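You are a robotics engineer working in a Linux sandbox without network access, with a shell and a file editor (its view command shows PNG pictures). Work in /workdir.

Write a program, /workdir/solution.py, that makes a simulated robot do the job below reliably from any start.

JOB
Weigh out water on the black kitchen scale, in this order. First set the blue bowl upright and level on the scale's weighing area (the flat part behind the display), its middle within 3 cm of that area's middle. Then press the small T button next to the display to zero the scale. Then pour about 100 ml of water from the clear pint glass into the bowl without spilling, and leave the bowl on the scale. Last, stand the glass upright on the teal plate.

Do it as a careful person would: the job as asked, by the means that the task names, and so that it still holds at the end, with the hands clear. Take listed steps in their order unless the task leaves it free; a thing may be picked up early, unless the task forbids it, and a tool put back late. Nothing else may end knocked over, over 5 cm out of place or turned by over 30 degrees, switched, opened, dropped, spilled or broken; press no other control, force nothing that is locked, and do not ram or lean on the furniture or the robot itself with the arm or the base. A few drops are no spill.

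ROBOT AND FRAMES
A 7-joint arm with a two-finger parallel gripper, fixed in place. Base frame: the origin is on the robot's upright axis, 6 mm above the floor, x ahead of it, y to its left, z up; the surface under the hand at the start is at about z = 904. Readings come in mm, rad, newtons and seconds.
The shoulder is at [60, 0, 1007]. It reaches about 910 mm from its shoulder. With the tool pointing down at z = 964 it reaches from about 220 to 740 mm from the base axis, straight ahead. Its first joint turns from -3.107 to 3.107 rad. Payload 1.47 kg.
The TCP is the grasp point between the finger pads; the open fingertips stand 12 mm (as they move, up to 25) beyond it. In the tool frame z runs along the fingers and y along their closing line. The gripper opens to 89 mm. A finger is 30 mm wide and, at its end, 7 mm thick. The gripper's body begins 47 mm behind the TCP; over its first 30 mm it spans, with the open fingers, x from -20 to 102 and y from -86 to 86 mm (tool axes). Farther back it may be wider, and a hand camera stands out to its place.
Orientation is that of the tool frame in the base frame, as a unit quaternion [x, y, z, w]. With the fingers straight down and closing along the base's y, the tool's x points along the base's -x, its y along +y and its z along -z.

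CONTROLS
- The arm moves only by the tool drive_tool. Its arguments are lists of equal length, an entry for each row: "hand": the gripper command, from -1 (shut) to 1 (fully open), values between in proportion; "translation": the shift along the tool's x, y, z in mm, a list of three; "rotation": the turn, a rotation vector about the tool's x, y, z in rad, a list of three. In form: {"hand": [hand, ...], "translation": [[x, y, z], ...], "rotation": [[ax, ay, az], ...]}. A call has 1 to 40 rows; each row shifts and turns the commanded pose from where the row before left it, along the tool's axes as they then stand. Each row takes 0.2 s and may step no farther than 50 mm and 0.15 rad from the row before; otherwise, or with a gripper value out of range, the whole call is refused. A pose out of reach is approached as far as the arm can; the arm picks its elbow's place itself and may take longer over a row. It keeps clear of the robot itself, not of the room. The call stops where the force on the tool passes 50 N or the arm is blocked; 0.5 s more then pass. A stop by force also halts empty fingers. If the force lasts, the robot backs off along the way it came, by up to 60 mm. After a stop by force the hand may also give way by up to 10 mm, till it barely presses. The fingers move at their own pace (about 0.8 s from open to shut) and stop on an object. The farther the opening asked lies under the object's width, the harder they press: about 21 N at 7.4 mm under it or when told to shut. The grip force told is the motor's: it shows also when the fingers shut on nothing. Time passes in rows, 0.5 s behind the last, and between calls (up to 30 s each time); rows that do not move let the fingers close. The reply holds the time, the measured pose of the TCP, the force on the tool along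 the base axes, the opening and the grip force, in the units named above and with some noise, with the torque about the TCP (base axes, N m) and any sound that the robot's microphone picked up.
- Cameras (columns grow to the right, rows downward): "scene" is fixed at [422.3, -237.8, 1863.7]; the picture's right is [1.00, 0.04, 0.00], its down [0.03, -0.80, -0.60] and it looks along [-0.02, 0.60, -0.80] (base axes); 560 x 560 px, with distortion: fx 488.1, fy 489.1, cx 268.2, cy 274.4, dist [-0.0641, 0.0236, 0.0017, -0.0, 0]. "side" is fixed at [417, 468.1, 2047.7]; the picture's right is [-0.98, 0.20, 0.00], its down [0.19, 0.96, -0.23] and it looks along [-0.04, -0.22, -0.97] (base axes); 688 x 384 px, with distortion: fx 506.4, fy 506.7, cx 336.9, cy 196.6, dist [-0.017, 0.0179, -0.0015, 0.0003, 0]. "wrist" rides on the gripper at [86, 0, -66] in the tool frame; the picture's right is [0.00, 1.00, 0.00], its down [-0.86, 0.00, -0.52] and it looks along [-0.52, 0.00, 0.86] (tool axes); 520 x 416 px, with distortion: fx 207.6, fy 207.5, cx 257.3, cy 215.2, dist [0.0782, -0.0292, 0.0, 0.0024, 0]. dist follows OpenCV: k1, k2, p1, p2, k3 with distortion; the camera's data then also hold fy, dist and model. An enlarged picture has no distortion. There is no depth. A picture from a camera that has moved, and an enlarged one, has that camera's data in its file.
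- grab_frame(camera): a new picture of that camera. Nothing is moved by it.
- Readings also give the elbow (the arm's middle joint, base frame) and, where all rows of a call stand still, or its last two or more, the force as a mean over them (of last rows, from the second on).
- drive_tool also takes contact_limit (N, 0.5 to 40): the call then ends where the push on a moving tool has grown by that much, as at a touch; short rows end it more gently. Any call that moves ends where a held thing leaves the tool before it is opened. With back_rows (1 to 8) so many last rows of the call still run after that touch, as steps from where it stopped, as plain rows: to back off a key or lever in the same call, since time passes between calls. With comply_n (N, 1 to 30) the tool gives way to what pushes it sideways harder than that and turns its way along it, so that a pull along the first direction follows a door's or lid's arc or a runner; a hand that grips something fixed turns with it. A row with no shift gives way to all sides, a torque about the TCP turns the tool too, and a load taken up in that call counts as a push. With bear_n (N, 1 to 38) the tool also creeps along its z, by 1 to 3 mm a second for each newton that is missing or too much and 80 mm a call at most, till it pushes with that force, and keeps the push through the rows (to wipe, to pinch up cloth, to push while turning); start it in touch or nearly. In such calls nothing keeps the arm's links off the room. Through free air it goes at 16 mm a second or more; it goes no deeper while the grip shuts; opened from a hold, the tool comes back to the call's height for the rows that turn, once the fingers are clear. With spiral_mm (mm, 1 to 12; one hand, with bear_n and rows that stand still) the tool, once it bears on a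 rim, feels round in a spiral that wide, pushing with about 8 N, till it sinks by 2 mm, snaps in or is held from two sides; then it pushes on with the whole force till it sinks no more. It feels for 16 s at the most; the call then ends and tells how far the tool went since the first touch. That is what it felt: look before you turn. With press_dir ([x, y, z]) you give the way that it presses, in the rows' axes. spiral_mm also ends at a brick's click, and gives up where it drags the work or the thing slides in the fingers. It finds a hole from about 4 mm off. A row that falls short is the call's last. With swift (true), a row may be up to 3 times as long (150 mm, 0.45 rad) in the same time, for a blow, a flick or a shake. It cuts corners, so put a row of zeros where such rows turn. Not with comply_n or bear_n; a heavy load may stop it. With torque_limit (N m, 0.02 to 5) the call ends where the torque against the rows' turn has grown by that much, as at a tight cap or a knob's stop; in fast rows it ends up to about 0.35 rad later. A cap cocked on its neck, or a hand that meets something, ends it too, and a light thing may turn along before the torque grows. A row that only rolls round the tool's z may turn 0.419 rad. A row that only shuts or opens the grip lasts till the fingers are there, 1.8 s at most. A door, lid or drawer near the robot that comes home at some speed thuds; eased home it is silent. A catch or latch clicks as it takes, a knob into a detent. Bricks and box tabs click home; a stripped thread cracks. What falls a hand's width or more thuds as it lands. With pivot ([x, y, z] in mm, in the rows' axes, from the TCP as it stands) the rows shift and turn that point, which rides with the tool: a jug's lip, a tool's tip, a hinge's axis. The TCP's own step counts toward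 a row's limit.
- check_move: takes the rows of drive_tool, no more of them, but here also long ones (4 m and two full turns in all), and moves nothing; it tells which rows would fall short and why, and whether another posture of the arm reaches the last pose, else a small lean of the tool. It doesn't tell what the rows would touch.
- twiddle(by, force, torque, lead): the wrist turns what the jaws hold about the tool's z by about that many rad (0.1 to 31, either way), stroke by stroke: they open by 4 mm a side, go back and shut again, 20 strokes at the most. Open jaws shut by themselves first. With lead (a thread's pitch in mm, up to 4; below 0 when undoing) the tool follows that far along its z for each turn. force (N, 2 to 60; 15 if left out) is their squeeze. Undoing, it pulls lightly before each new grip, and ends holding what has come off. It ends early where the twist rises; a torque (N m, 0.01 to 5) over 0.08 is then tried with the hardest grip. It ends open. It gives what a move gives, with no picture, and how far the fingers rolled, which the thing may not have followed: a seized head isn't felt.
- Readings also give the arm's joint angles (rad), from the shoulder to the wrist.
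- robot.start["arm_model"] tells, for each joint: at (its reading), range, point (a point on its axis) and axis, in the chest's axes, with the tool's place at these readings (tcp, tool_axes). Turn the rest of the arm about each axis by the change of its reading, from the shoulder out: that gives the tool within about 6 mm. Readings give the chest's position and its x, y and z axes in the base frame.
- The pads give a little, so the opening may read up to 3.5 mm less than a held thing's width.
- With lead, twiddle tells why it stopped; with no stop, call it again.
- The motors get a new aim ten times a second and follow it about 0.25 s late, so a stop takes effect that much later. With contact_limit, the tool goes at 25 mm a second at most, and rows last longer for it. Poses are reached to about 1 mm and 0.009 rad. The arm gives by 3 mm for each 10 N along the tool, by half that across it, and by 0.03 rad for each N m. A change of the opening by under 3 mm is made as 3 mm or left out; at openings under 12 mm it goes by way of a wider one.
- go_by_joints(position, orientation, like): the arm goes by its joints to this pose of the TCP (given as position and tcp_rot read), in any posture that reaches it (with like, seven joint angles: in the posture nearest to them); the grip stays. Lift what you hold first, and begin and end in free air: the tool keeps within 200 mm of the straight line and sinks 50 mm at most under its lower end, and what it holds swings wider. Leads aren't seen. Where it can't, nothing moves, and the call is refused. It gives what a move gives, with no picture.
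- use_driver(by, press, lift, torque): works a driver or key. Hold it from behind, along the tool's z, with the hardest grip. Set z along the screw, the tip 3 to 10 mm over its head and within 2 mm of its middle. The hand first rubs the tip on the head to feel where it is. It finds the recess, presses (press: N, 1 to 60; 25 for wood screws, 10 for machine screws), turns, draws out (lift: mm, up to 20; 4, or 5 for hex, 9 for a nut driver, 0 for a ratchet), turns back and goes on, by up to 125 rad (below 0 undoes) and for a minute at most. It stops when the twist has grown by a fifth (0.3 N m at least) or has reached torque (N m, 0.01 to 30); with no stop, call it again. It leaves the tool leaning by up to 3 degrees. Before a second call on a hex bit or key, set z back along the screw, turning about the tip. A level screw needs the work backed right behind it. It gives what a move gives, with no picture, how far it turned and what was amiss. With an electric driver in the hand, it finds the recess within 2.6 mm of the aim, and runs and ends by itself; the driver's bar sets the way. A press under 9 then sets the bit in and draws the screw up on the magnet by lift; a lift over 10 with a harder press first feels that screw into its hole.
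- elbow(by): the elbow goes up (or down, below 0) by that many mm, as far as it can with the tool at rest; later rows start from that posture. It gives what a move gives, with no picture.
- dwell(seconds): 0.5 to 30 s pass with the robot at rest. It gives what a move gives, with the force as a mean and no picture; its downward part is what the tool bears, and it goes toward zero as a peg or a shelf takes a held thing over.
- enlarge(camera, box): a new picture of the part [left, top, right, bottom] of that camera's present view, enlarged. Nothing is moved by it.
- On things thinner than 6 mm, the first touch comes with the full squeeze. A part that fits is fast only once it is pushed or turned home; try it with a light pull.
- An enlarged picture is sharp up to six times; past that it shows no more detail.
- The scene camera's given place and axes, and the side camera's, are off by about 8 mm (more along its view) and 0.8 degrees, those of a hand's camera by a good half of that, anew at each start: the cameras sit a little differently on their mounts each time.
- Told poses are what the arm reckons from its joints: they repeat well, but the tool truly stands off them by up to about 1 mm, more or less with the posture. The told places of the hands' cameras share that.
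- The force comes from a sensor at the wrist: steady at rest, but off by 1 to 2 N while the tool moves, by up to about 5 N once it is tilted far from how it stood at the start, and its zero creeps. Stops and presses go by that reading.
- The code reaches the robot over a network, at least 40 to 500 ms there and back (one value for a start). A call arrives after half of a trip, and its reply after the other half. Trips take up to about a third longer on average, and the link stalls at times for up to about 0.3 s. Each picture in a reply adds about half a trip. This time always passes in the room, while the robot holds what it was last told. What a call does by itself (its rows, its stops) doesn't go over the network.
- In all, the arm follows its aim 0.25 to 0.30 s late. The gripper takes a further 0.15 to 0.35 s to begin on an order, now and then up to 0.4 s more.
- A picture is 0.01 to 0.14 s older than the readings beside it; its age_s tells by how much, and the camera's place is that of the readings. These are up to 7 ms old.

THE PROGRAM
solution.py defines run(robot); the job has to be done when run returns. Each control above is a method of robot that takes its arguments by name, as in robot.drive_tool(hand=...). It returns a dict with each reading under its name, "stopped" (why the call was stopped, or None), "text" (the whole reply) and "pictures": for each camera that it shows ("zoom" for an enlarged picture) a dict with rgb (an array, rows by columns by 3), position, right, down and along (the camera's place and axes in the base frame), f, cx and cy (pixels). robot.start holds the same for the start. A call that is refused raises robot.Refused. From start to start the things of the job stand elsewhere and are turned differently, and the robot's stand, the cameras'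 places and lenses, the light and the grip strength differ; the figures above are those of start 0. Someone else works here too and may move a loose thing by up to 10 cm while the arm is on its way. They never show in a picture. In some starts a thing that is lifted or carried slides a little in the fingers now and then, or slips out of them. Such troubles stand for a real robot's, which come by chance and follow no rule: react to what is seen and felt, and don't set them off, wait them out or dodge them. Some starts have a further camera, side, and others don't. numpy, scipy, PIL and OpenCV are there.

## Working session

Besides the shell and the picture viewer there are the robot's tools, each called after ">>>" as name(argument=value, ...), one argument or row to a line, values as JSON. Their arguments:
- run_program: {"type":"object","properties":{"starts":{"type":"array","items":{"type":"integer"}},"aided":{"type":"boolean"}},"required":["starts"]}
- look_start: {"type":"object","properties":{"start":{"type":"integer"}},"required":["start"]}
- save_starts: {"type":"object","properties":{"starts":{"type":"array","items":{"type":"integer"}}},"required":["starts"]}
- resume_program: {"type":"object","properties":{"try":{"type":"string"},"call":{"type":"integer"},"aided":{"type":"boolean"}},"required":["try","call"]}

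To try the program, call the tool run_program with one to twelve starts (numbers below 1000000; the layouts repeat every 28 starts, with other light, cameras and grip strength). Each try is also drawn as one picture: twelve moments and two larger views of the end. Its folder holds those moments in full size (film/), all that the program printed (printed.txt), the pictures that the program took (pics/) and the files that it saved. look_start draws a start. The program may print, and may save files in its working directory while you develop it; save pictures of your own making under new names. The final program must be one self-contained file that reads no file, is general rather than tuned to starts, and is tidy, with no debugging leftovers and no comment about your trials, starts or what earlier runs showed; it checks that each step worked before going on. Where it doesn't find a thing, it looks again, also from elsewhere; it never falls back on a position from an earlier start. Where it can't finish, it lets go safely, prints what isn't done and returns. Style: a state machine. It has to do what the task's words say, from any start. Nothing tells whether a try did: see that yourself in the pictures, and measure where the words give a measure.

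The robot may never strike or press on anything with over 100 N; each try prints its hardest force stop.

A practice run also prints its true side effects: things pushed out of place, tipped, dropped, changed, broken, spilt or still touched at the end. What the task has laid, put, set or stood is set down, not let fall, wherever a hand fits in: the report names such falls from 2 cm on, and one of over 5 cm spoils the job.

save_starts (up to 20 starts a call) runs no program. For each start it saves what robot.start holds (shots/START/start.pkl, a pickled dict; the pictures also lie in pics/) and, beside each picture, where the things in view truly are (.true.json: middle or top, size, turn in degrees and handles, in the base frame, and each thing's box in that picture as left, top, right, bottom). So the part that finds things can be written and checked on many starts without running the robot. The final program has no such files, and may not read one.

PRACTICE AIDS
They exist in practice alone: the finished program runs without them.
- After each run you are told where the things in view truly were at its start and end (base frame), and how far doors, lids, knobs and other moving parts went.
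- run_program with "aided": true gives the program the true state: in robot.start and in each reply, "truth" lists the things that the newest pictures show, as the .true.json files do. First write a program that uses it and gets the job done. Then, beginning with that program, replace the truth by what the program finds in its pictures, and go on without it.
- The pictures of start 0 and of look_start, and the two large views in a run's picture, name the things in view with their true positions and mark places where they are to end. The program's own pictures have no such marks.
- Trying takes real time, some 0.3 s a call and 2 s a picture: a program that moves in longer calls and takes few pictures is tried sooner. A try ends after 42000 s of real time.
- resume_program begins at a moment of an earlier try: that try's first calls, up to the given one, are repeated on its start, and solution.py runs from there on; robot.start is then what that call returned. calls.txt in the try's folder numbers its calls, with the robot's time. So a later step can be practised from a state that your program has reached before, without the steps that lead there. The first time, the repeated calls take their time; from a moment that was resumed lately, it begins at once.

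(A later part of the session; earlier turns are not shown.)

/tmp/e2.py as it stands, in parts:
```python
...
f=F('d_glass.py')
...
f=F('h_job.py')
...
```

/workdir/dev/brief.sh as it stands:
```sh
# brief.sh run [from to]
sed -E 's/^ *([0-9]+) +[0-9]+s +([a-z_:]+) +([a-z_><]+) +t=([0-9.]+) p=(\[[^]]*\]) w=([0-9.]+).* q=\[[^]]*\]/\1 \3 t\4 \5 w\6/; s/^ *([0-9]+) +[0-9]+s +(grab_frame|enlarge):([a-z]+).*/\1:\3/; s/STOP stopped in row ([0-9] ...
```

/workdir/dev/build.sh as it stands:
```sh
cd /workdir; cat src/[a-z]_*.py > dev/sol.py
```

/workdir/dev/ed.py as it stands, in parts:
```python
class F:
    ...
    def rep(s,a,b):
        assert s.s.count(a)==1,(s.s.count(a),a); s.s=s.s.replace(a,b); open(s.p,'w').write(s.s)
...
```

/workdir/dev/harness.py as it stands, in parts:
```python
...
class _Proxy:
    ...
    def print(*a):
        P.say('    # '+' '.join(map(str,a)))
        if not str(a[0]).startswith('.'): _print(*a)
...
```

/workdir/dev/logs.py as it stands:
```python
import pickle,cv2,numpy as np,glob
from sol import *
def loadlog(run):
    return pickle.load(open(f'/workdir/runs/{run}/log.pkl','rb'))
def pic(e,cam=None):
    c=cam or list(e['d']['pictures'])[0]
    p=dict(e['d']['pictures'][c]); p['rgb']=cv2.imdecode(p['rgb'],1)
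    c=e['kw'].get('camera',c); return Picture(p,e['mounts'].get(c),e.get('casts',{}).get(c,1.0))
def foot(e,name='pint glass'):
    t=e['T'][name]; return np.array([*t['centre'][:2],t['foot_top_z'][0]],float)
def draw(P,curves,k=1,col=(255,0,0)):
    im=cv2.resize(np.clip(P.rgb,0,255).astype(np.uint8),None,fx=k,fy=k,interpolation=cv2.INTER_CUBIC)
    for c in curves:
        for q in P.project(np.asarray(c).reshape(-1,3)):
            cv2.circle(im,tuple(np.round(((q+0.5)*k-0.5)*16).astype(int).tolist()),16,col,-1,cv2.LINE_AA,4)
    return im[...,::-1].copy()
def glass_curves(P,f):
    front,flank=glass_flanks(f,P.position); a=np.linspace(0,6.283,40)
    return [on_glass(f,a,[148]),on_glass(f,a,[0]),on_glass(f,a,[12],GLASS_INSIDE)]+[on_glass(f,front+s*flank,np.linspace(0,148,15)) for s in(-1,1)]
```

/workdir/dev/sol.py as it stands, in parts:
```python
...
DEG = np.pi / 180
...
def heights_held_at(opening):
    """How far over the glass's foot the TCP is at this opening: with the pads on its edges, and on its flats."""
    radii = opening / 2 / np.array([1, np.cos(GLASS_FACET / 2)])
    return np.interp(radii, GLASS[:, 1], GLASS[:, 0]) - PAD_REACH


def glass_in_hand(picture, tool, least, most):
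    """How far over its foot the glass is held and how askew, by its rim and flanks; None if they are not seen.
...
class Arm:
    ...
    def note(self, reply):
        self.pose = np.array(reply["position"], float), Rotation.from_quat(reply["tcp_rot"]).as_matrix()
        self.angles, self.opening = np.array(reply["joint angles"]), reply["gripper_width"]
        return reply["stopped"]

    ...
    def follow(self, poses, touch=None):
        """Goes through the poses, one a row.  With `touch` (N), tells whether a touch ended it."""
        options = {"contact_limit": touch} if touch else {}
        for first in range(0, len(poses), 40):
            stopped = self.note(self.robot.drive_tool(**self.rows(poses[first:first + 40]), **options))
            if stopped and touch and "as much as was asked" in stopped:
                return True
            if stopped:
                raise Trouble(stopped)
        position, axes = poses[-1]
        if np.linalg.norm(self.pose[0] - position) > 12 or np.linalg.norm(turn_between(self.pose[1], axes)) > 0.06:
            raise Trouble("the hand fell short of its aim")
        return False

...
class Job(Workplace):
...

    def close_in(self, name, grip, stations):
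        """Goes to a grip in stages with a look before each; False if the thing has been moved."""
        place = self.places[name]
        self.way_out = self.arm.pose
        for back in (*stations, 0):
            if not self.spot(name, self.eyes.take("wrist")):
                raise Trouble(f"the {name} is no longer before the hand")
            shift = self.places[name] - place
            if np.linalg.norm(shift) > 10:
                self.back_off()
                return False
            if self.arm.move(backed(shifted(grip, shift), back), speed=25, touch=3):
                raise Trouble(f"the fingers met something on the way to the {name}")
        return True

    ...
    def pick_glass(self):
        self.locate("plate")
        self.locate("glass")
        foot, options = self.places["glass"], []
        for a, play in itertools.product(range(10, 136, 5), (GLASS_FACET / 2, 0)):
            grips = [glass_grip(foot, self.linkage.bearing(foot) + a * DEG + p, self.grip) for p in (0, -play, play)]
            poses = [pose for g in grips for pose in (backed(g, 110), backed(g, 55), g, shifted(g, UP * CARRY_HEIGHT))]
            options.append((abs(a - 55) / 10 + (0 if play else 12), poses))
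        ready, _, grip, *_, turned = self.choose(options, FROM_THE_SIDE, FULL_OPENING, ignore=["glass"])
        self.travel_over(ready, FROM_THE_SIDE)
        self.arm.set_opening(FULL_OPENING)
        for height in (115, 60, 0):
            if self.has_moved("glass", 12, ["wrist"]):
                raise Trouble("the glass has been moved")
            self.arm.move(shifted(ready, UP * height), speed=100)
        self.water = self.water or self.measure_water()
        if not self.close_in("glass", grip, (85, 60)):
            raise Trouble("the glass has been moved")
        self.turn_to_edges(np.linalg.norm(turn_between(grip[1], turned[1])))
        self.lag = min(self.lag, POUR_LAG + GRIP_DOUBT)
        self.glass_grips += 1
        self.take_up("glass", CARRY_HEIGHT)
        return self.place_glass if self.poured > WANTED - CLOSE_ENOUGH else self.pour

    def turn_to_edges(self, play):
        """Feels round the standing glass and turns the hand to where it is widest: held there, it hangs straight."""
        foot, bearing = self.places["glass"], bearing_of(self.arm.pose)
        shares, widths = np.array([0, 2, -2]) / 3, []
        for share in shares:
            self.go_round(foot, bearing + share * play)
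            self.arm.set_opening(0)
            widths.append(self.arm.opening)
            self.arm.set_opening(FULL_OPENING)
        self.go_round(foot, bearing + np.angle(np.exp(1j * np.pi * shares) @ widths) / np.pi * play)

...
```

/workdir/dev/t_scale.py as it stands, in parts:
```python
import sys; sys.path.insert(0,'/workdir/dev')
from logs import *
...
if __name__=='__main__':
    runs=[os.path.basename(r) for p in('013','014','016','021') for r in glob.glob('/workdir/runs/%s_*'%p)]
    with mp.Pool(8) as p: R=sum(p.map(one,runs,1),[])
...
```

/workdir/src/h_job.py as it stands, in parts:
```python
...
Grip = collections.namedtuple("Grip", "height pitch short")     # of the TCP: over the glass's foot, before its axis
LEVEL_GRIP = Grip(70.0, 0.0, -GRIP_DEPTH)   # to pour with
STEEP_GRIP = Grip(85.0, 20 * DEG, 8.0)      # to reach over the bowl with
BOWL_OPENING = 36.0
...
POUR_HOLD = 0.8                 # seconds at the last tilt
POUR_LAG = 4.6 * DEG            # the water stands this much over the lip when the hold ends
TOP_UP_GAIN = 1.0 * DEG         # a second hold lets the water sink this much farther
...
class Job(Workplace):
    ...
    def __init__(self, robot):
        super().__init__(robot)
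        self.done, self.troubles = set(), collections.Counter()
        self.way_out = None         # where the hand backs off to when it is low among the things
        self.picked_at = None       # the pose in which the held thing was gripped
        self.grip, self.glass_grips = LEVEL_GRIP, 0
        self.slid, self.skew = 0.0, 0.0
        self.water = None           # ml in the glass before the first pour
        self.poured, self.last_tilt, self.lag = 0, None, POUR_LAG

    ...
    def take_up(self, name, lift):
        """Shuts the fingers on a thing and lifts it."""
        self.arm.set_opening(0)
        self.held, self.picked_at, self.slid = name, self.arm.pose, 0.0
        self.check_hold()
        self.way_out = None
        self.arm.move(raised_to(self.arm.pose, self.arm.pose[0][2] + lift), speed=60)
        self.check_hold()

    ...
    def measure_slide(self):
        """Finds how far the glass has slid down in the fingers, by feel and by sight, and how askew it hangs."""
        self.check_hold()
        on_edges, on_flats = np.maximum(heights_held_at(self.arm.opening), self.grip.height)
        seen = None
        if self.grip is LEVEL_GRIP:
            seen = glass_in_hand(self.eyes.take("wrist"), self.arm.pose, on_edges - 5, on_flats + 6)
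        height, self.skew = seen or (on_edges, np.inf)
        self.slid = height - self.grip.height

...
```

```bash
cd /workdir; cat > /tmp/a.py <<'E'
import sys; sys.path.insert(0,'/workdir/dev')
from logs import *
import glob,os
for r in sorted(glob.glob('/workdir/runs/%s_*'%sys.argv[1])):
    r=os.path.basename(r); L=loadlog(r); print(r); s=''
    for i,e in enumerate(L):
        w=e['where']
        if e['name']=='drive_tool' and ('turn_to_edges' in w or w=='pick_glass>take_up' or w=='pick_glass>close_in'):
            a=L[i-1]['T']['pint glass']; b=e['T']['pint glass']
            d=np.linalg.norm(np.subtract(a['centre'],b['centre'])[:2])
            if 'go_round' in w: s+=' r%.1f'%d
            elif 'close_in' in w: s+=' c%.1f'%d if d>0.2 else ''
            elif e['d']['gripper_width']<85: s+=' %s%.1f(%.1f)'%('T' if 'take' in w else 'w',e['d']['gripper_width'],d)
            if 'take_up' in w and 'take_up' in L[i-1]['where']: print('   ',i,s, 'tilt',b.get('tilt')); s=''
E
python3 /tmp/a.py 024 | cut -c1-250; grep -H -E "\.grip|water|shows|Trouble" runs/024_*/log.txt | sed 's/runs.024_start//; s/.log.txt: *#//' | awk '{if($1!=p){printf "\n%s:",$1; p=$1} $1=""; printf "%s;",$0}' | cut -c1-700
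```

```text
024_start104
    95  r0.0 w74.0(0.0) r0.0 w74.4(0.0) r0.0 w71.6(0.0) r0.0 T74.4(0.0) T74.4(1.0) tilt 0
024_start116
    95  r0.0 w72.8(1.0) r0.0 w72.8(0.0) r0.0 w74.8(1.0) r0.0 T74.5(0.0) T77.5(2.0) tilt 3
    147  r0.0 w72.1(2.2) r0.0 w73.4(1.0) r0.0 w74.5(0.0) r0.0 T74.5(1.0) T74.5(1.0) tilt 0
024_start119
    92  r0.0 w73.2(2.2) r0.0 w72.0(1.0) r0.0 w74.4(0.0) r0.0 T74.4(1.0) T74.4(0.0) tilt 0
024_start125
    95  r0.0 w71.3(0.0) r0.0 w74.1(1.0) r0.0 w74.3(0.0) r0.0 T74.3(1.0) T74.3(2.0) tilt 0
024_start130
    93  r0.0 w74.2(0.0) r0.0 w73.9(0.0) r0.0 w71.7(0.0) r0.0 T74.9(0.0) T74.9(0.0) tilt 0
024_start132
    95  r0.0 w74.0(1.0) r0.0 w74.4(1.0) r0.0 w71.2(1.0) r0.0 T74.4(0.0) T74.4(1.0) tilt 0
    147  r0.0 w74.0(0.0) r0.0 w74.0(1.4) r0.0 w71.2(0.0) r0.0 T74.4(0.0) T74.4(1.0) tilt 0
    199  r0.0 w74.0(1.0) r0.0 w74.0(2.0) r0.0 w71.2(1.0) r0.0 T74.4(0.0) T74.4(1.0) tilt 0
024_start137
    94  r0.0 w73.1(1.4) r0.0 w74.5(1.4) r0.0 w72.4(0.0) r0.0 T74.5(0.0) T74.5(1.0) tilt 0
024_start14
    95  r0.0 w73.5(0.0) r0.0 w72.1(1.0) r0.0 w74.5(0.0) r0.0 T74.5(0.0) T74.9(1.0) tilt 0
    389  r0.0 w74.9(0.0) r1.4 w76.6(0.0) r2.2 r0.0 w74.9(0.0) r2.8 w76.6(1.0) r2.2 r0.0 w74.9(0.0) r0.0 w77.3(0.0) r0.0 r0.0 w74.9(0.0) r2.2 w76.6(1.0) r4.1 r0.0 w74.5(1.0) r1.0 r0.0 w75.6(1.0) r1.4 r0.0 w74.9(0.0) r1.0 w75.6(0.0) r1.0 w77.3(1.0) r0.
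024_start19
    95  r0.0 w73.2(1.0) r0.0 w73.2(1.0) r0.0 w74.8(1.0) r0.0 T74.8(0.0) T74.8(1.4) tilt 0
024_start25
    95  r0.0 w71.6(0.0) r0.0 w74.0(0.0) r0.0 w74.4(0.0) r0.0 T74.4(0.0) T74.4(1.0) tilt 0
024_start29
    94  r0.0 w74.1(1.0) r0.0 w74.3(1.0) r0.0 w71.5(1.0) r0.0 T74.8(0.0) T77.5(1.4) tilt 1
    146  r0.0 w74.1(1.4) r0.0 w74.3(0.0) r0.0 w71.3(1.0) r0.0 T74.8(1.0) T78.0(2.0) tilt 1
    198  r0.0 w74.1(0.0) r0.0 w74.3(1.4) r0.0 w71.3(0.0) r0.0 T74.8(1.0) T74.8(1.0) tilt 0
    268  r0.0 w74.1(1.0) r0.0 w71.5(0.0) r0.0 w74.3(0.0) r0.0 T74.8(1.0) T74.8(1.0) tilt 0
024_start42
    93  r0.0 w73.6(0.0) r0.0 w74.4(0.0) r0.0 w71.6(0.0) r0.0 T74.4(1.0) T74.4(1.0) tilt 0

104/log.txt:: 76 180s grab_frame:wrist pick_glass>measure_water; 77 181s enlarge:wrist pick_glass>measure_water;
104: water 214.0; .grip 1.8 0.2; .grip 1.7 0.2; .grip 1.2 0.2; The scale shows 97 g.; .grip 1.7 0.7; .grip 2.1 0.5; .grip 1.2 0.9; .grip 1.0 0.7; The scale shows 97 g.;
116/log.txt:: 76 175s grab_frame:wrist pick_glass>measure_water; 77 176s enlarge:wrist pick_glass>measure_water;
116: water 213.6; .grip 19.4 2.5; .grip 19.4 2.5; Trouble: the glass has shifted in the fingers.; .grip 19.4 2.5; .grip 19.1 2.4; .grip 18.7 3.5; .grip 2.8 0.4; .grip 2.2 0.2; .grip 2.2 0.2; The scale shows 100 g.; .grip 3.0 0.5; .grip 2.5 0.5; .grip 1.8 0.4; .grip 2.8 0.2; The scale shows 100 g.;
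119/log.txt:: 73 160s grab_frame:wrist pick_glass>measure_water; 74 161s enlarge:wrist pick_glass>measure_water;
119: water 213.3; .grip 1.8 0.7; .grip 1.7 0.0; .grip 2.3 0.4; The scale shows 106 g.; .grip 1.8 0.3; .grip 2.5 0.6; .grip 2.8 1.4; .grip 2.5 1.0; The scale shows 106 g.;
125/log.txt:: 76 182s grab_frame:wrist pick_glass>measure_water; 77 184s enlarge:wrist pick_glass>measure_water;
125: water 215.9; .grip 0.8 0.3; .grip 1.5 0.6; .grip 0.7 0.4; The scale shows 92 g.; .grip 1.7 0.5; .grip 1.1 1.0; .grip 1.0 0.7; .grip 1.3 0.2; The scale shows 92 g.;
130/log.txt:: 74 171s grab_frame:wrist pick_glass>measure_water; 75 172s enlarge:wrist pick_glass>measure_water;
130: water 215.9; .grip 2.0 0.8; .grip 1.7 0.8; .grip 1.7 0.7; The scale shows 100 g.; .grip 1.7 0.7; .grip 1.2 0.7; .grip 1.5 0.9; .grip 1.2 0.9; The scale shows 100 g.;
132/log.txt:: 76 188s grab_frame:wrist pick_glass>measure_water; 77 190s enlarge:wrist pick_glass>measure_water;
132: water 212.5; .grip 0.0 inf; .grip 0.0 inf; Trouble: the glass has shifted in the fingers.; .grip 0.0 inf; .grip 1.8 0.5; .grip 2.1 0.4; .grip 0.0 inf; .grip 0.0 inf; Trouble: the glass has shifted in the fingers.; .grip 0.0 inf; .grip 0.0 inf; .grip 1.8 0.5; .grip 2.1 0.5; .grip 2.3 0.3; .grip 0.0 inf; The scale shows 101 g.; .grip 2.8 2.1; .grip 0.0 inf; .grip 0.0 inf; .grip 0.0 inf; The scale shows 101 g.;
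137/log.txt:: 75 166s grab_frame:wrist pick_glass>measure_water; 76 167s enlarge:wrist pick_glass>measure_water;
137: water 216.6; .grip -0.5 0.4; .grip -0.3 0.4; .grip -0.2 0.3; The scale shows 102 g.; .grip -1.0 0.2; .grip -0.3 0.4; .grip -0.2 0.2; .grip -1.0 0.2; The scale shows 102 g.;
14/log.txt:: 76 189s grab_frame:wrist pick_glass>measure_water; 77 191s enlarge:wrist pick_glass>measure_water;
14: water 214.0; .grip 1.2 1.1; .grip 1.5 0.7; .grip 1.0 0.3; The scale shows 94 g.; .grip 2.1 0.2; .grip 2.1 0.2; .grip 2.5 0.5; .grip 2.0 0.4; Trouble: the hand met something beside the glass.; The scale shows 94 g.; Trouble: the hand met something beside the glass.; The scale shows 94 g.; Trouble: the hand met something beside the glass.; The scale shows 94 g.; Trouble: the fingers met something on the way to the glass.; The scale shows 94 g.; Trouble: the hand met something beside the glass.; The scale shows 94 g.; Trouble: the hand met something beside the glass.; The scale shows 94 g.; Trouble: the hand met something beside the glass.; The scale shows 94 g.; .grip 0.7 inf; .grip 0.0 in
19/log.txt:: 76 173s grab_frame:wrist pick_glass>measure_water; 77 175s enlarge:wrist pick_glass>measure_water;
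19: water 217.7; .grip -1.2 0.3; .grip -1.5 0.6; .grip -2.8 0.2; The scale shows 92 g.; .grip -3.7 2.1; .grip -3.6 1.6; .grip -2.8 2.6; .grip -3.7 1.4; The scale shows 92 g.;
25/log.txt:: 76 180s grab_frame:wrist pick_glass>measure_water; 77 181s enlarge:wrist pick_glass>measure_water;
25: water 218.5; .grip 1.0 1.1; .grip 1.0 1.0; .grip 0.3 1.2; The scale shows 94 g.; .grip 0.9 1.0; .grip 0.9 0.7; .grip 0.6 0.4; .grip 0.8 0.5; The scale shows 94 g.;
29/log.txt:: 75 165s grab_frame:wrist pick_glass>measure_water; 76 167s enlarge:wrist pick_glass>measure_water;
29: water 212.1; .grip 21.9 0.2; .grip 21.6 0.2; Trouble: the glass has shifted in the fingers.; .grip 21.9 0.3; .grip 21.4 0.3; .grip 21.6 0.0; .grip 22.2 0.6; .grip 22.0 0.4; Trouble: the glass has shifted in the fingers.; .grip 22.2 0.4; .grip 22.5 1.5; .grip 21.5 0.5; .grip 4.3 1.2; .grip 4.0 0.7; .grip 4.0 0.8; Trouble: the display cannot be read past the glass.; .grip 4.4 2.0; .grip 4.4 1.7; .grip 4.0 1.9; The scale shows 102 g.; .grip 4.0 0.4; .grip 4.0 0.3; .grip 3.8 0.2; .grip 3.3 0.3; The scale shows 102 g.;
42/log.txt:: 74 163s grab_frame:wrist pick_glass>measure_water; 75 164s enlarge:wrist pick_glass>measure_water;
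42: water 213.6; .grip 1.7 0.4; .grip 1.7 0.2; .grip 1.0 0.5; The scale shows 96 g.; .grip 1.8 0.2; .grip -1.0 0.4; .grip 0.0 0.7; .grip 0.1 1.2; The scale shows 96 g.;
```

```bash
cd /workdir; cat src/d_glass.py; cat dev/t_grip4.py; grep -n -B1 "\.grip" runs/024_start132/log.txt | grep -v "^--" | cut -c1-110 | paste - - | sed 's/  */ /g'
```

```text
# ---------------------------------------------------------------- seeing the glass

HALF_RING = np.linspace(-1.35, 1.35, 12)
GLASS_SEEN = 0.43               # the least score that counts as a glass
AS_EXPECTED = 0.08              # added to the score of a glass that stands just where it was thought to
PAD_REACH = 16.5                # the pads touch the tapering glass this far over the TCP


class Edges:
    """The slopes of a picture's whiteness at one blur, to be read along drawn curves."""

    def __init__(self, picture, blur):
        self.picture = picture
        light = np.log(picture.rgb.min(axis=2) + 20)
        self.slopes = [ndimage.gaussian_filter(light, blur, order=o) * blur for o in ((0, 1), (1, 0))]

    def along(self, curve, signed=False):
        """How well edges follow a curve (..., n, 3), from about 0 to 1.

        With `signed`, only edges count that are brighter on the curve's left.
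        """
        pixels = self.picture.project(curve)
        way = unit(np.gradient(pixels, axis=-2) + 1e-9)
        gx, gy = (sample(s, pixels) for s in self.slopes)
        across, lengthwise = gx * way[..., 1] - gy * way[..., 0], gx * way[..., 0] + gy * way[..., 1]
        fit = ((across if signed else np.abs(across)) - np.abs(lengthwise)) / (np.hypot(gx, gy) + 0.03)
        return np.mean(np.maximum(fit, -0.2) * self.picture.holds(pixels), axis=-1)


def on_glass(feet, angles, heights, outline=GLASS):
    """Points on the wall of glasses that stand at `feet`."""
    heights = np.asarray(heights, float)
    ring = heading(angles) * radius_at(outline, heights)[..., None]
    return feet[..., None, :] + ring + heights[..., None] * UP


def glass_flanks(feet, eye):
    """The angle of the wall's side that faces the eye, and from there to its two flanks."""
    to_eye = eye - feet
    widening = (GLASS[1, 1] - GLASS[0, 1]) / GLASS[1, 0]
    cosine = (GLASS[0, 1] + widening * to_eye[..., 2]) / (apart(eye, feet) + 1e-6)
    return np.arctan2(to_eye[..., 1], to_eye[..., 0])[..., None], np.arccos(np.clip(cosine, 0, 1))[..., None]


def glass_looks(picture, feet):
    """From -1 to about 0.5: how far there is pale, colourless water at each of `feet`."""
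    front, _ = glass_flanks(feet, picture.position)
    arc = np.linspace(-1, 1, 7)
    water = picture.colour_at(on_glass(feet, front + 0.8 * arc, [24], GLASS_INSIDE)) + 10
    wall = picture.colour_at(on_glass(feet, front + np.pi + 2.3 * arc, [110])) + 10
    ground = picture.colour_at(feet[..., None, :] + 45 * heading(front + arc)) + 10
    paler = [np.clip(np.log(water.min(axis=0) / other.min(axis=0)) / 0.25, -1, 1) for other in (wall, ground)]
    tint = np.minimum(np.log(water.max(axis=0) / water.min(axis=0)) / 0.4, 1)
    return (np.mean(paler, axis=0) - tint) / 2


def glass_score(edges, feet):
    """How well the water's pale body, the darker flanks over it and the rim fit a glass at each of `feet`."""
    front, flank = glass_flanks(feet, edges.picture.position)
    score = 0.3 * edges.along(on_glass(feet, front + HALF_RING, GLASS_INSIDE[:1, 0], GLASS_INSIDE), signed=True)
    for side, half in ((-1, 0), (1, np.pi)):
        wet = on_glass(feet, front + side * flank, np.linspace(14, 38, 5)[::side], GLASS_INSIDE)
        waist = on_glass(feet, front + side * flank, np.linspace(45, 80, 5))
        dry = on_glass(feet, front + side * flank, np.linspace(85, 142, 7)[::-side])
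        score += 0.07 * edges.along(wet, signed=True) + 0.05 * edges.along(waist)
        score += 0.1 * edges.along(dry) + 0.04 * edges.along(dry, signed=True)
        score += 0.09 * edges.along(on_glass(feet, front + half + HALF_RING, GLASS[1:, 0]))
    return score + 0.11 * glass_looks(edges.picture, feet)


def guess_glass(pictures, z, ruled_out):
    """The place on the level z where these pictures together show a glass best, or None."""
    feet = grid(np.arange(-250, 1050, 6), np.arange(-1050, 1050, 6)) + UP * z
    possible = within_reach(feet) & np.all([apart(feet, place) > 70 for place in ruled_out], axis=0)
    votes = np.zeros(feet.shape[:2])
    for picture in pictures:
        shown = possible & picture.holds(picture.project(feet + UP * 70))
        if shown.any():
            scores = np.zeros_like(votes)
            scores[shown] = glass_score(Edges(picture, 1.0), feet[shown])
            votes += np.maximum(ndimage.maximum_filter(scores, 5) - 0.3, 0)
    return feet.reshape(-1, 3)[np.argmax(ndimage.uniform_filter(votes, 5))] if votes.max() > 0.1 else None


def find_glass(picture, near, span=120):
    """The foot of the glass that stands about `near`, on the same level; or None."""
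    feet = near + grid(*[np.arange(-span, span + 1, 3)] * 2).reshape(-1, 3)
    feet = feet[picture.holds(picture.project(feet + UP * 70)) & (apart(feet, picture.position) > 70)]
    if not len(feet):
        return None
    coarse, fine = (Edges(picture, max(0.8, blur / picture.pixel_size(near))) for blur in (2.2, 1.3))
    scores = glass_score(coarse, feet)
    best, best_score = None, GLASS_SEEN
    for _ in range(5):
        foot = feet[np.argmax(scores)]
        scores[apart(feet, foot) < 15] -= 1
        about = foot + grid(*[np.arange(-4, 4.1, 0.5)] * 2).reshape(-1, 3)
        local = glass_score(fine, about)
        foot = about[np.argmax(local)]
        score = local.max() + AS_EXPECTED * (apart(foot, near) < 5)
        if score > best_score:
            best, best_score = foot, score
    return best


def heights_held_at(opening):
    """How far over the glass's foot the TCP is at this opening: with the pads on its edges, and on its flats."""
    radii = opening / 2 / np.array([1, np.cos(GLASS_FACET / 2)])
    return np.interp(radii, GLASS[:, 1], GLASS[:, 0]) - PAD_REACH


def glass_in_hand(picture, tool, least, most):
    """How far over its foot the glass is held and how askew, by its rim and flanks; None if they are not seen.

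    A pitch about the fingers' closing line counts half, since it hardly changes a pour.
    """
    rim, heights = -UP * GLASS[1, 0], np.linspace(100, 145, 16)
    arcs = [(-0.8, 0.8, GLASS_INSIDE), (-0.8, 0.8, GLASS), (1.0, 2.4, GLASS), (2.4, 3.9, GLASS), (3.9, 5.3, GLASS)]
    curves = [on_glass(rim, np.full(16, side * 48 * DEG), heights) for side in (-1, 1)]
    curves += [on_glass(rim, np.linspace(a, b, 16), GLASS[1:, 0], outline) for a, b, outline in arcs]
    curves = np.array(curves)[..., ::-1] * [1, 1, -1]       # along the tool's axes, angle 0 toward the camera
    eye = (picture.position - tool[0]) @ tool[1]

    def fits(edges, guesses):
        """Scores guesses: the rim's middle in the tool's frame, and the glass's pitch and roll in degrees."""
        leans = turn(np.insert(guesses[:, 3:], 0, 0, axis=1) * DEG)
        points = guesses[:, None, None, :3] + curves @ leans.transpose(0, 2, 1)[:, None]
        edge_on = np.sum((eye - guesses[:, :3]) * leans[:, :, 0], axis=1) < 3       # any one line fits such a rim
        unlikely = 0.006 * np.abs(guesses[:, 3:]).sum(axis=1) + 0.1 * edge_on
        return edges.along(tool[0] + points @ tool[1].T).mean(axis=1) - unlikely

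    coarse, fine = Edges(picture, 3.0), Edges(picture, 1.3)
    steps, found = np.array(list(itertools.product((-1, 0, 1), repeat=5))), []
    for pitch, roll in itertools.product((-4, 0, 4, 8), (-3, 0, 3)):
        guesses = np.array(list(itertools.product(GLASS[1, 0] - np.arange(least, most, 1.5), roll + np.arange(-3, 4, 2),
                                                  np.arange(-9, 8, 1.5) - GRIP_DEPTH - pitch, [pitch], [roll])))
        scores = fits(coarse, guesses)
        for _ in range(1 if pitch or roll else 4):
            guess = guesses[np.argmax(scores)]
            scores[np.abs(guesses - guess).max(axis=1) < 2.5] = -1
            for edges, size in ((coarse, 0.7), (fine, 0.7), (fine, 0.5), (fine, 0.5), (fine, 0.3)):
                local = fits(edges, guess + size * steps)
                guess = guess + size * steps[np.argmax(local)]
            found.append((local.max(), GLASS[1, 0] - guess[0], np.abs(guess[3:] / [2, 1]).max() * DEG))
    score, height, skew = max(found)
    return (height, skew) if score > 0.27 else None


import sys; sys.path.insert(0,'/workdir/dev')
from logs import *
import multiprocessing as mp, os, inspect, sol
src=inspect.getsource(sol.glass_in_hand).replace("np.abs(guess[3:]).max() * DEG","tuple(guess[1:])").replace("return (height, skew) if score > 0.27 else None","return score,height,skew")
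exec(src)
def one(run):
    L=loadlog(run); out=[]
    X=[l.strip() for l in open(f'/workdir/runs/{run}/printed.txt') if l.startswith('EXP')]
    idx=[i for i,e in enumerate(L) if e['name']=='dwell']
    for x,i in zip(X,idx):
        d=L[i]['d']; P=pic(L[i+1]); pose=np.array(d['position']),Rotation.from_quat(d['tcp_rot']).as_matrix()
        h=float(x.split()[2]); sl=float(x.split()[-1])
        s,H,g=glass_in_hand(P,pose,h+sl-8,h+sl+24)
        out.append((x,s,H-h,g))
    return out
if __name__=='__main__':
    runs=[os.path.basename(r) for r in glob.glob('/workdir/runs/%s_*'%sys.argv[1])]
    with mp.Pool(8) as p: R=sum(p.map(one,runs),[])
    for x,s,H,g in sorted(R):
        t=int(x.split(']')[0].split()[-1]); sl=float(x.split()[-1])
        if t>1 or abs(H-sl)>5 or s<0.3: print(' '.join(x.split()[1:4]),'tilt',t,'slid %d'%sl,'| %.2f slid %.0f z %.0f pitch %.1f roll %.1f'%(s,H,g[1],g[2],g[3]))
133- 97 254s grab_frame:wrist pour>check_ready_to_pour>measure_slide	134: # .grip 0.0 inf
135- 98 258s grab_frame:wrist pour>check_ready_to_pour>measure_slide	136: # .grip 0.0 inf
138- 99 262s grab_frame:wrist recover>put_back>measure_slide	139: # .grip 0.0 inf
142-102 271s grab_frame:wrist recover>put_back>measure_slide	143: # .grip 1.8 0.5
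145-104 279s grab_frame:wrist recover>put_back>measure_slide	146: # .grip 2.1 0.4
204-149 414s grab_frame:wrist pour>check_ready_to_pour>measure_slide	205: # .grip 0.0 inf
206-150 418s grab_frame:wrist pour>check_ready_to_pour>measure_slide	207: # .grip 0.0 inf
209-151 421s grab_frame:wrist recover>put_back>measure_slide	210: # .grip 0.0 inf
213-154 431s grab_frame:wrist recover>put_back>measure_slide	214: # .grip 0.0 inf
216-156 439s grab_frame:wrist recover>put_back>measure_slide	217: # .grip 1.8 0.5
275-201 579s grab_frame:wrist pour>check_ready_to_pour>measure_slide	276: # .grip 2.1 0.5
280-204 604s grab_frame:wrist pour>check_ready_to_pour>measure_slide	281: # .grip 2.3 0.3
285-208 998s grab_frame:wrist weigh>reading_past_glass>measure_slide	286: # .grip 0.0 inf
294-214 1020s grab_frame:wrist place_glass>measure_slide 	295: # .grip 2.8 2.1
297-216 1034s grab_frame:wrist place_glass>measure_slide 	298: # .grip 0.0 inf
302-219 1043s grab_frame:wrist place_glass>measure_slide 	303: # .grip 0.0 inf
307-222 1052s grab_frame:wrist place_glass>measure_slide 	308: # .grip 0.0 inf
```

```bash
cd /workdir; cat > dev/t_grip5.py <<'E'
import sys; sys.path.insert(0,'/workdir/dev')
from logs import *
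import multiprocessing as mp, os, inspect, sol, re
src=inspect.getsource(sol.glass_in_hand).replace("np.abs(guess[3:] / [2, 1]).max() * DEG","tuple(guess[1:])")
src=re.sub(r"return \(height, skew\) if .*","return score,height,skew",src)
exec(src)
def one(run):
    L=loadlog(run); out=[]; last=None
    for i,e in enumerate(L):
        if 'position' in e['d']: last=e
        if e['where'].endswith('measure_slide'):
            d=last['d']; P=pic(e); pose=np.array(d['position']),Rotation.from_quat(d['tcp_rot']).as_matrix()
            a,b=np.maximum(heights_held_at(d['gripper_width']),70)
            s,H,g=glass_in_hand(P,pose,a-5,b+6); t=e['T']['pint glass']
            out.append((run,i,s,H,pose[0][2]-(t['centre'][2]-74),g,t.get('tilt')))
    return out
if __name__=='__main__':
    runs=[os.path.basename(r) for a in sys.argv[1:] for r in glob.glob('/workdir/runs/%s_*'%a)]
    with mp.Pool(8) as p: R=p.map(one,runs)
    for r in R:
        if r: print(r[0][0],' '.join('%d:%.2f(%+.0f %.0f %.0f/%s)'%(i,s,H-h,g[2],g[3],t) for _,i,s,H,h,g,t in r))
E
sh dev/build.sh; python3 dev/t_grip5.py 024; python3 - <<'E'
import sys; sys.path.insert(0,'/workdir/dev')
from logs import *
L=loadlog('024_start132')
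ims=[np.clip(pic(L[i]).rgb,0,255).astype(np.uint8)[...,::-1] for i in (97,102,201,208,216,222)]
cv2.imwrite('/tmp/m.png',np.vstack([np.hstack(ims[:3]),np.hstack(ims[3:])]))
E
```

```text
024_start42 95:0.48(+2 1 0/0) 98:0.49(+1 0 0/0) 102:0.51(+2 0 0/0) 108:0.50(+1 0 0/0) 110:0.38(+1 1 -0/1) 113:0.42(+1 1 1/1) 116:0.43(+2 2 0/1)
024_start14 97:0.50(-0 0 1/0) 100:0.58(+0 0 1/0) 104:0.60(+0 0 0/1) 110:0.52(-0 0 0/1) 111:0.52(-0 0 0/1) 114:0.52(+1 1 0/1) 116:0.54(+0 1 0/1)
024_start119 94:0.49(+2 1 -1/0) 98:0.43(+2 0 0/1) 102:0.49(+3 1 0/1) 108:0.46(+3 0 0/0) 110:0.39(+2 1 -0/1) 114:0.39(+2 3 -0/1) 117:0.42(+2 2 0/1)
024_start125 97:0.46(+0 0 0/0) 100:0.43(-0 1 0/1) 104:0.44(-1 1 0/1) 110:0.42(-1 0 -0/1) 112:0.38(-1 0 -1/1) 115:0.39(-1 -0 1/1) 118:0.44(-1 0 0/1)
024_start29 96:0.54(+2 0 0/1) 97:0.53(+2 0 0/1) 98:0.53(+2 0 0/1) 101:0.55(+2 0 0/1) 103:0.58(+2 0 0/1) 148:0.52(+2 1 -0/1) 149:0.52(+2 1 -0/1) 150:0.51(+2 1 0/1) 153:0.55(+3 0 -1/0) 155:0.59(+3 0 -0/0) 200:0.52(+3 0 -1/0) 203:0.55(+2 1 -0/1) 207:0.55(+3 2 -0/1) 220:0.55(+2 2 -2/1) 223:0.54(+3 2 -2/1) 225:0.57(+2 2 -2/1) 269:0.50(+2 0 -0/0) 271:0.58(+3 0 -0/0) 274:0.58(+2 0 -0/0) 277:0.63(+2 0 -0/0)
024_start137 96:0.49(-0 1 0/0) 99:0.53(+0 0 0/0) 103:0.50(+1 0 0/0) 109:0.47(-0 0 0/0) 111:0.43(-0 1 0/0) 114:0.48(+0 0 0/0) 117:0.45(-0 0 0/0)
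024_start130 95:0.54(+0 0 1/0) 98:0.61(+0 0 1/1) 102:0.61(+0 0 1/1) 108:0.54(+1 1 1/1) 110:0.53(+0 1 1/1) 113:0.56(+0 1 1/1) 116:0.57(+1 1 1/1)
024_start132 97:0.23(+26 0 0/0) 98:0.27(+1 1 -0/0) 99:0.23(+26 0 0/0) 102:0.28(+0 1 -0/0) 104:0.33(+2 1 0/0) 149:0.24(+26 0 -0/0) 150:0.24(+25 -0 -1/0) 151:0.25(+26 0 1/0) 154:0.22(+24 -1 -0/0) 156:0.29(+1 1 0/1) 201:0.28(+1 1 -0/0) 204:0.33(+1 1 -0/0) 208:0.26(+24 -5 1/2) 214:0.27(+3 4 -1/2) 216:0.24(+3 4 -2/1) 219:0.25(+13 -0 0/1) 222:0.26(+3 4 -2/1)
024_start19 97:0.42(-3 -0 0/0) 100:0.44(-3 -1 1/0) 104:0.36(-2 0 -0/3) 110:0.38(-3 1 -2/3) 112:0.34(-3 0 -2/3) 115:0.36(-3 1 -3/3) 118:0.34(-3 0 -1/3)
024_start25 97:0.53(+1 0 1/0) 100:0.56(+1 0 1/0) 104:0.57(+1 0 1/1) 110:0.47(+2 0 1/0) 112:0.43(+2 -0 1/0) 115:0.47(+2 0 0/0) 118:0.46(+3 -0 0/0)
024_start116 97:0.52(+3 0 2/3) 98:0.52(+3 0 2/3) 99:0.52(+3 0 2/3) 102:0.49(+2 0 2/3) 104:0.48(+3 -0 4/2) 149:0.48(+2 1 0/0) 152:0.48(+2 0 0/0) 156:0.50(+2 0 0/0) 162:0.50(+3 1 0/0) 164:0.46(+3 1 -0/0) 167:0.44(+2 1 0/0) 170:0.50(+2 0 0/0)
024_start104 97:0.47(+1 0 0/0) 100:0.41(+0 0 0/1) 104:0.43(-1 0 -0/1) 110:0.41(+0 0 -1/1) 112:0.42(+1 0 -0/0) 115:0.42(-0 0 -1/1) 118:0.46(-0 0 -1/1)
```

View /tmp/m.png

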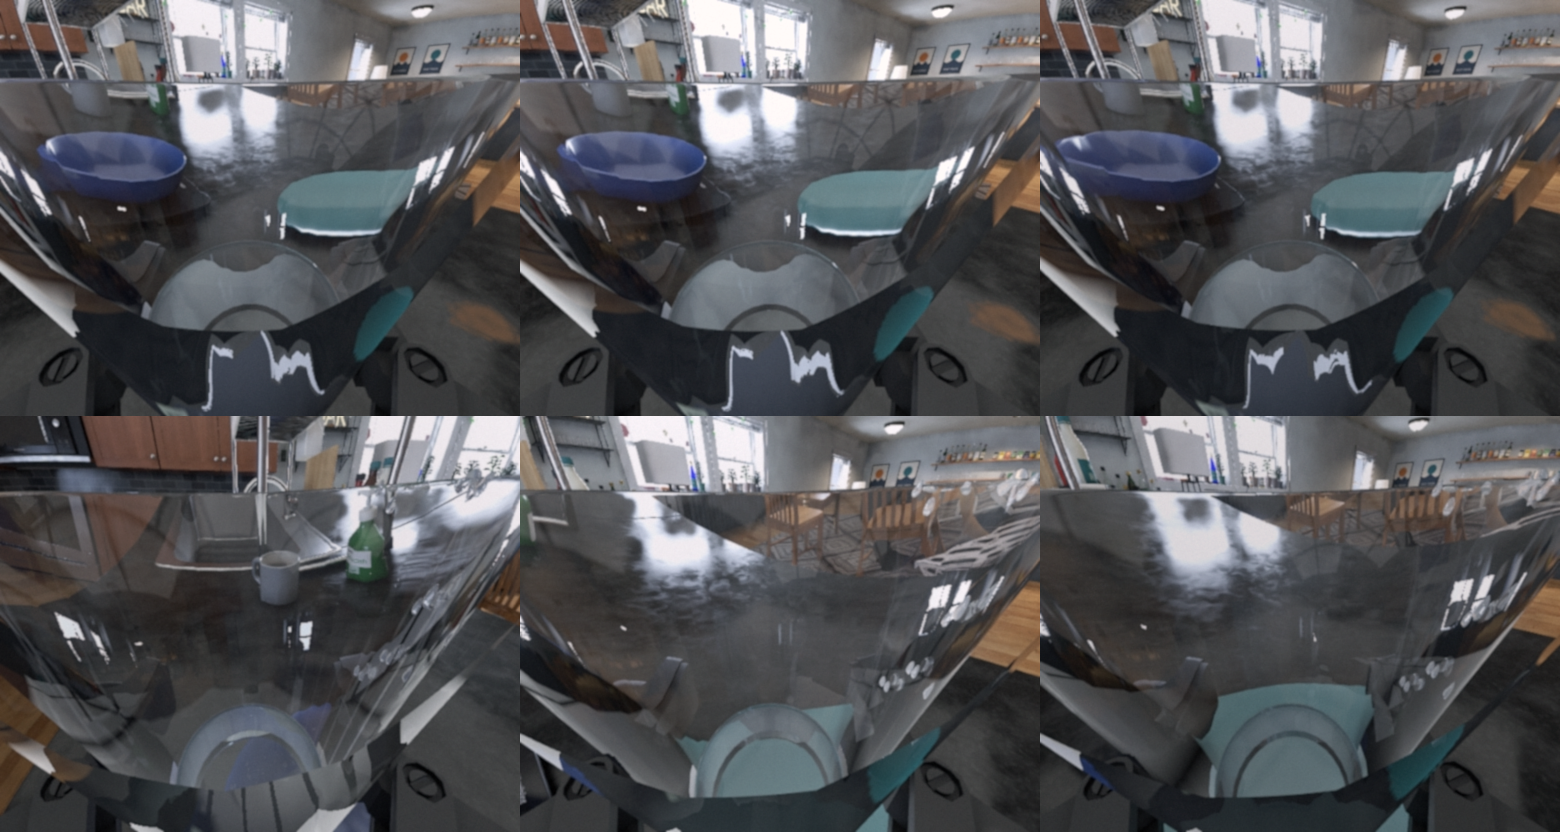

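```bash
cd /workdir; cat src/e_water.py; sed -n 1,45p src/a_head.py; ls runs/024_start19; cat runs/024_start19/printed.txt; python3 - <<'E'
import sys; sys.path.insert(0,'/workdir/dev')
from logs import *
L=loadlog('024_start19'); print(L[0]['T']['pint glass']); print(L[-1]['T']['pint glass']); print(L[-1]['T']['prep bowl'])
E
for r in runs/01[2-9]_* runs/02[0-4]_*; do [ -f $r/log.txt ] && echo $(basename $r) $(grep -m1 "# water" $r/log.txt | awk '{print $3}') $(grep -m1 "scale shows" $r/log.txt | awk '{print $5}'); done | awk 'NF==3' | tr '\n' ';'
```

```text
# ---------------------------------------------------------------- the water

SLICE = 0.1
SLICE_HEIGHTS = np.arange(GLASS_INSIDE[0, 0] + SLICE / 2, GLASS_INSIDE[1, 0], SLICE)
SLICE_RADII = radius_at(GLASS_INSIDE, SLICE_HEIGHTS)
RIM_UNDERSIDE = 147.0


def water_line(picture, foot):
    """(clearness, height) of the water line in a glass that is seen from its side."""
    front, _ = glass_flanks(foot, picture.position)
    heights, angles = np.arange(0, 160, 0.1), np.linspace(-1.1, 1.1, 80)
    wall = picture.grey_at(on_glass(foot, front + angles, heights[:, None], GLASS_INSIDE))
    rise = 5 * ndimage.gaussian_filter1d(np.log(wall + 20), 5, axis=0, order=1)

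    def lowest_edge(slopes, low, high):
        strength = np.median(slopes, axis=1) * ((heights > low) & (heights < high))
        clear = (strength > 0.03) & (strength == ndimage.maximum_filter1d(strength, 15))
        return (strength[clear][0], heights[clear][0]) if clear.any() else (0.0, (low + high) / 2)

    floor = GLASS_INSIDE[0, 0]
    bottom, line = lowest_edge(rise, floor - 4, floor + 4), lowest_edge(-rise, 20, 135)
    rim = lowest_edge(rise[:, np.abs(angles) > 0.6], RIM_UNDERSIDE - 4.5, RIM_UNDERSIDE + 4.5)
    return bottom[0] * line[0], np.interp(line[1], [bottom[1], rim[1]], [floor, RIM_UNDERSIDE])


def water_in_glass(picture, foot):
    """The ml in a glass that stands about on this foot, or None if no water line shows."""
    feet = foot + grid(*[(-1.5, 0, 1.5)] * 2).reshape(-1, 3)
    clearness, height = max(water_line(picture, place) for place in feet)
    if not clearness:
        return None
    return np.sum(np.pi * SLICE_RADII[SLICE_HEIGHTS < height] ** 2) * SLICE / 1000


def water_kept(tilt):
    """The ml that the glass holds at this tilt when it is full to its lip."""
    top, lip = GLASS_INSIDE[1]
    dry = np.clip((lip - (top - SLICE_HEIGHTS) / np.tan(tilt)) / SLICE_RADII, -1, 1)
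    return np.sum(SLICE_RADII ** 2 * (np.arccos(dry) - dry * np.sqrt(1 - dry ** 2))) * SLICE / 1000


def tilt_that_keeps(volume):
    low, high = 10 * DEG, 88 * DEG
    volume = np.clip(volume, water_kept(high) + 1, water_kept(low) - 1)
    return brentq(lambda tilt: water_kept(tilt) - volume, low, high)


"""Weigh out water: bowl onto the scale, tare, pour 100 ml, glass onto the plate.

Lengths are in mm, angles in rad, masses in g.  A pose is a pair (position, axes)
in the base frame; the place of a round thing is the middle of its foot.
"""
import collections
import copy
import itertools

import cv2
import numpy as np
from scipy import ndimage
from scipy.optimize import brentq, least_squares
from scipy.spatial.transform import Rotation

UP = np.array([0.0, 0.0, 1.0])
DEG = np.pi / 180
ROUGH_COUNTER_Z = 908.0

# Outlines of the round things: (height over the foot, radius).
BOWL = np.array([[0, 40], [22, 62], [45, 71], [70, 79.5]], float)
PLATE = np.array([[0, 55], [16, 94.5], [19, 94.5]], float)
GLASS = np.array([[0, 29.7], [148.5, 42.7]], float)
GLASS_INSIDE = np.array([[12, 28.5], [148.5, 40.3]], float)
GLASS_FACET = 36 * DEG          # to the touch the glass has flat sides, each this far round
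GRIP_DEPTH = 5.0                # in the level hand the glass's axis lies this far behind the TCP
BOWL_WALL_LEAN = 20 * DEG
PLATE_FLOOR = 6.0

# The scale's top, from the middle of the weighing area: x to the right, y to the back.
SCALE_HEIGHT = 18.0
SCALE_MIDDLE = np.array([0.0, -18.0, 0.0])
SCALE_HALF = np.array([85.0, 110.0])
DISPLAY = np.array([0.0, -104.0, 0.0])
DISPLAY_HALF = np.array([30.0, 12.0])
DISPLAY_COLOUR = np.array([0.94, 1.0, 0.96])
BUTTON = np.array([55.0, -104.0, 3.0])
LOGO = np.array([0.0, 69.0, 0.0])


class Trouble(Exception):
    """A step did not work; the text says what was seen or felt."""


# ---------------------------------------------------------------- geometry
calls.txt
drops.png
film
film.png
log.pkl
log.txt
pics
printed.txt
solution.py
variant NOT_FOUND=1
water 217.7
The scale shows 92 g.
The scale shows 92 g.
[ WARN:0@938.973] global loadsave.cpp:1063 imwrite_ Unsupported depth image for selected encoder is fallbacked to CV_8U.
real 939 s
{'name': 'pint glass', 'centre': [343.0, 147.0, 986.0], 'size': [86.0, 82.0, 148.0], 'yaw': 83.0, 'tilt': 0, 'foot_top_z': [912.0, 1060.0]}
{'name': 'pint glass', 'centre': [782.0, 293.0, 992.0], 'size': [86.0, 82.0, 148.0], 'yaw': 48.0, 'tilt': 0, 'foot_top_z': [918.0, 1066.0]}
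{'name': 'prep bowl', 'centre': [337.0, 453.0, 966.0], 'size': [160.0, 152.0, 71.0], 'yaw': -68.0, 'tilt': 0, 'foot_top_z': [930.0, 1001.0]}
012_start10 214.7 100;012_start13 214.0 100;012_start14 215.9 100;012_start15 215.5 100;012_start16 215.9 100;012_start17 214.7 100;012_start18 212.9 100;012_start25 215.5 100;013_start20 214.7 91;013_start21 216.2 85;013_start22 214.7 92;013_start23 216.6 96;013_start24 216.2 89;013_start26 215.1 94;013_start27 215.1 91;013_start28 214.7 66;014_start14 215.5 103;014_start30 215.1 104;014_start31 212.9 101;014_start32 212.9 98;014_start33 216.2 94;014_start34 216.2 101;014_start35 213.6 105;014_start36 213.6 102;014_start37 214.7 100;014_start38 214.4 102;014_start39 215.1 97;016_start14 214.7 102;016_start29 213.6 100;016_start30 214.7 97;016_start34 215.5 91;016_start37 214.7 103;016_start41 215.1 69;016_start42 214.7 77;016_start43 215.1 36;016_start44 214.7 98;016_start45 214.4 99;016_start46 215.5 98;016_start47 214.0 98;019_start104 213.6 103;019_start111 216.2 104;019_start112 217.7 93;019_start113 213.3 98;019_start114 216.2 104;019_start21 215.9 103;019_start29 214.0 103;019_start34 215.5 93;019_start36 212.9 103;019_start42 215.1 98;021_start115 211.0 71;021_start116 212.5 71;021_start117 211.0 92;021_start118 217.0 74;021_start119 214.7 82;021_start120 215.5 99;021_start121 214.4 100;021_start122 214.4 102;021_start123 215.5 101;021_start124 217.0 99;021_start125 215.9 95;021_start126 215.9 100;024_start104 214.0 97;024_start116 213.6 100;024_start119 213.3 106;024_start125 215.9 92;024_start130 215.9 100;024_start132 212.5 101;024_start137 216.6 102;024_start14 214.0 94;024_start19 217.7 92;024_start25 218.5 94;024_start29 212.1 102;024_start42 213.6 96;
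```

```bash
cd /workdir; cat dev/ed.py; python3 - <<'E'
import sys; sys.path.insert(0,'dev')
from ed import F
f=F('src/h_job.py')
f.rep("STEEP_GRIP = Grip(85.0, 20 * DEG, 8.0)      #","STEEP_GRIP = Grip(85.0, 20 * DEG, 13.0)     #")
f.rep("POUR_LAG = 4.6 * DEG","POUR_LAG = 4.8 * DEG")
f.rep("""        self.held, self.picked_at, self.slid = name, self.arm.pose, 0.0
""","""        self.held, self.picked_at, self.picked_width, self.slid = name, self.arm.pose, self.arm.opening, 0.0
""")
f.rep("""        self.picked_at = None       # the pose in which the held thing was gripped
""","""        self.picked_at, self.picked_width = None, None      # how the held thing was gripped
""")
f.rep("""        height, self.skew = seen or (on_edges, np.inf)
""","""        feels_the_same = abs(self.arm.opening - self.picked_width) < 1
        height, self.skew = seen or (on_edges, 0.0 if feels_the_same else np.inf)
""")
f=F('src/d_glass.py')
f.rep("if score > 0.27 else None","if score > 0.3 else None")
E
grep -n "picked_width\|0.3 else" src/*.py
```

```text
class F:
    def __init__(s,p): s.p='/workdir/src/'+p; s.s=open(s.p).read()
    def rep(s,a,b):
        assert s.s.count(a)==1,(s.s.count(a),a); s.s=s.s.replace(a,b); open(s.p,'w').write(s.s)
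    def cut(s,a,b,new):
        i=s.s.index(a); j=s.s.index(b,i); s.s=s.s[:i]+new+s.s[j:]; open(s.p,'w').write(s.s)Traceback (most recent call last):
  File "<stdin>", line 3, in <module>
  File "/workdir/dev/ed.py", line 2, in __init__
    def __init__(s,p): s.p='/workdir/src/'+p; s.s=open(s.p).read()
                                                  ~~~~^^^^^
FileNotFoundError: [Errno 2] No such file or directory: '/workdir/src/src/h_job.py'
```

```bash
cd /workdir; python3 - <<'E'
import sys; sys.path.insert(0,'dev')
from ed import F
f=F('h_job.py')
f.rep("STEEP_GRIP = Grip(85.0, 20 * DEG, 8.0)      #","STEEP_GRIP = Grip(85.0, 20 * DEG, 13.0)     #")
f.rep("POUR_LAG = 4.6 * DEG","POUR_LAG = 4.8 * DEG")
f.rep("""        self.held, self.picked_at, self.slid = name, self.arm.pose, 0.0
""","""        self.held, self.picked_at, self.picked_width, self.slid = name, self.arm.pose, self.arm.opening, 0.0
""")
f.rep("""        self.picked_at = None       # the pose in which the held thing was gripped
""","""        self.picked_at, self.picked_width = None, None      # how the held thing was gripped
""")
f.rep("""        height, self.skew = seen or (on_edges, np.inf)
""","""        feels_the_same = abs(self.arm.opening - self.picked_width) < 1
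        height, self.skew = seen or (on_edges, 0.0 if feels_the_same else np.inf)
""")
f=F('d_glass.py')
f.rep("if score > 0.27 else None","if score > 0.3 else None")
E
grep -n "picked_width\|0.3 else" src/*.py; sh dev/brief.sh 024_start29 205 230 | cut -c1-200; python3 - <<'E'
import sys; sys.path.insert(0,'/workdir/dev')
from logs import *
L=loadlog('024_start29')
ims=[]
for i in range(207,220):
    if L[i]['d']['pictures']:
        im=cv2.resize(np.clip(pic(L[i]).rgb,0,255).astype(np.uint8)[...,::-1],(400,320)); cv2.putText(im,str(i),(5,20),0,0.7,(0,255,255),2); ims.append(im)
while len(ims)%4: ims.append(ims[0]*0)
cv2.imwrite('/tmp/m.png',np.vstack([np.hstack(ims[i:i+4]) for i in range(0,len(ims),4)]))
E
```

```text
src/d_glass.py:146:    return (height, skew) if score > 0.3 else None
src/h_job.py:264:        self.picked_at, self.picked_width = None, None      # how the held thing was gripped
src/h_job.py:290:        self.held, self.picked_at, self.picked_width, self.slid = name, self.arm.pose, self.arm.opening, 0.0
src/h_job.py:311:        feels_the_same = abs(self.arm.opening - self.picked_width) < 1

205 pour t326.7 [213, 510, 1070] w74.3 [glass [216, 508, 1072] tilt 35]
206 pour t329.5 [240, 531, 1103] w74.1 [glass [243, 527, 1106] tilt 1] 207:wrist  # .grip 4.0 0.8
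208 weigh>reading_past_glass>carry t334.2 [372, 291, 1103] w73.1 [glass [370, 287, 1106] tilt 2] 209:wrist 210:wrist 211:scene  # .reading None
212 weigh>reading_past_glass>carry t337.0 [373, 293, 1103] w73.1 213:wrist 214:wrist 215:scene  # .reading None
216 weigh>reading_past_glass>carry t340.6 [450, 399, 1104] w73.1 [glass [451, 394, 1106] tilt 2] 217:wrist 218:wrist 219:scene  # .reading None  # Trouble: the display cannot be read past the glass. 2
221 recover>put_back>carry t344.2 [450, 404, 1104] w73.1 [glass [450, 399, 1106] tilt 2]
222 recover>put_back>carry t347.4 [484, 195, 1105] w73.1 [glass [484, 190, 1107] tilt 1] 223:wrist  # .grip 4.4 1.7
224 recover>put_back>carry t350.2 [483, 196, 1020] w73.1 [glass [482, 191, 1023] tilt 1] 225:wrist  # .grip 4.0 1.9
226 recover>put_back>set_down t356.2 [483, 196, 978] w73.1 TOUCH [glass [482, 191, 980] tilt 1]
227 recover>put_back>set_down>let_go t358.4 [483, 197, 978] w88.8
228 recover>put_back>set_down>let_go>back_off t360.9 [475, 96, 978] w88.8
229 recover>rise t363.3 [475, 96, 1157] w88.8
230 check_bowl>locate>look_closely>face>travel_over t365.4 [351, 84, 1157] w88.3
```

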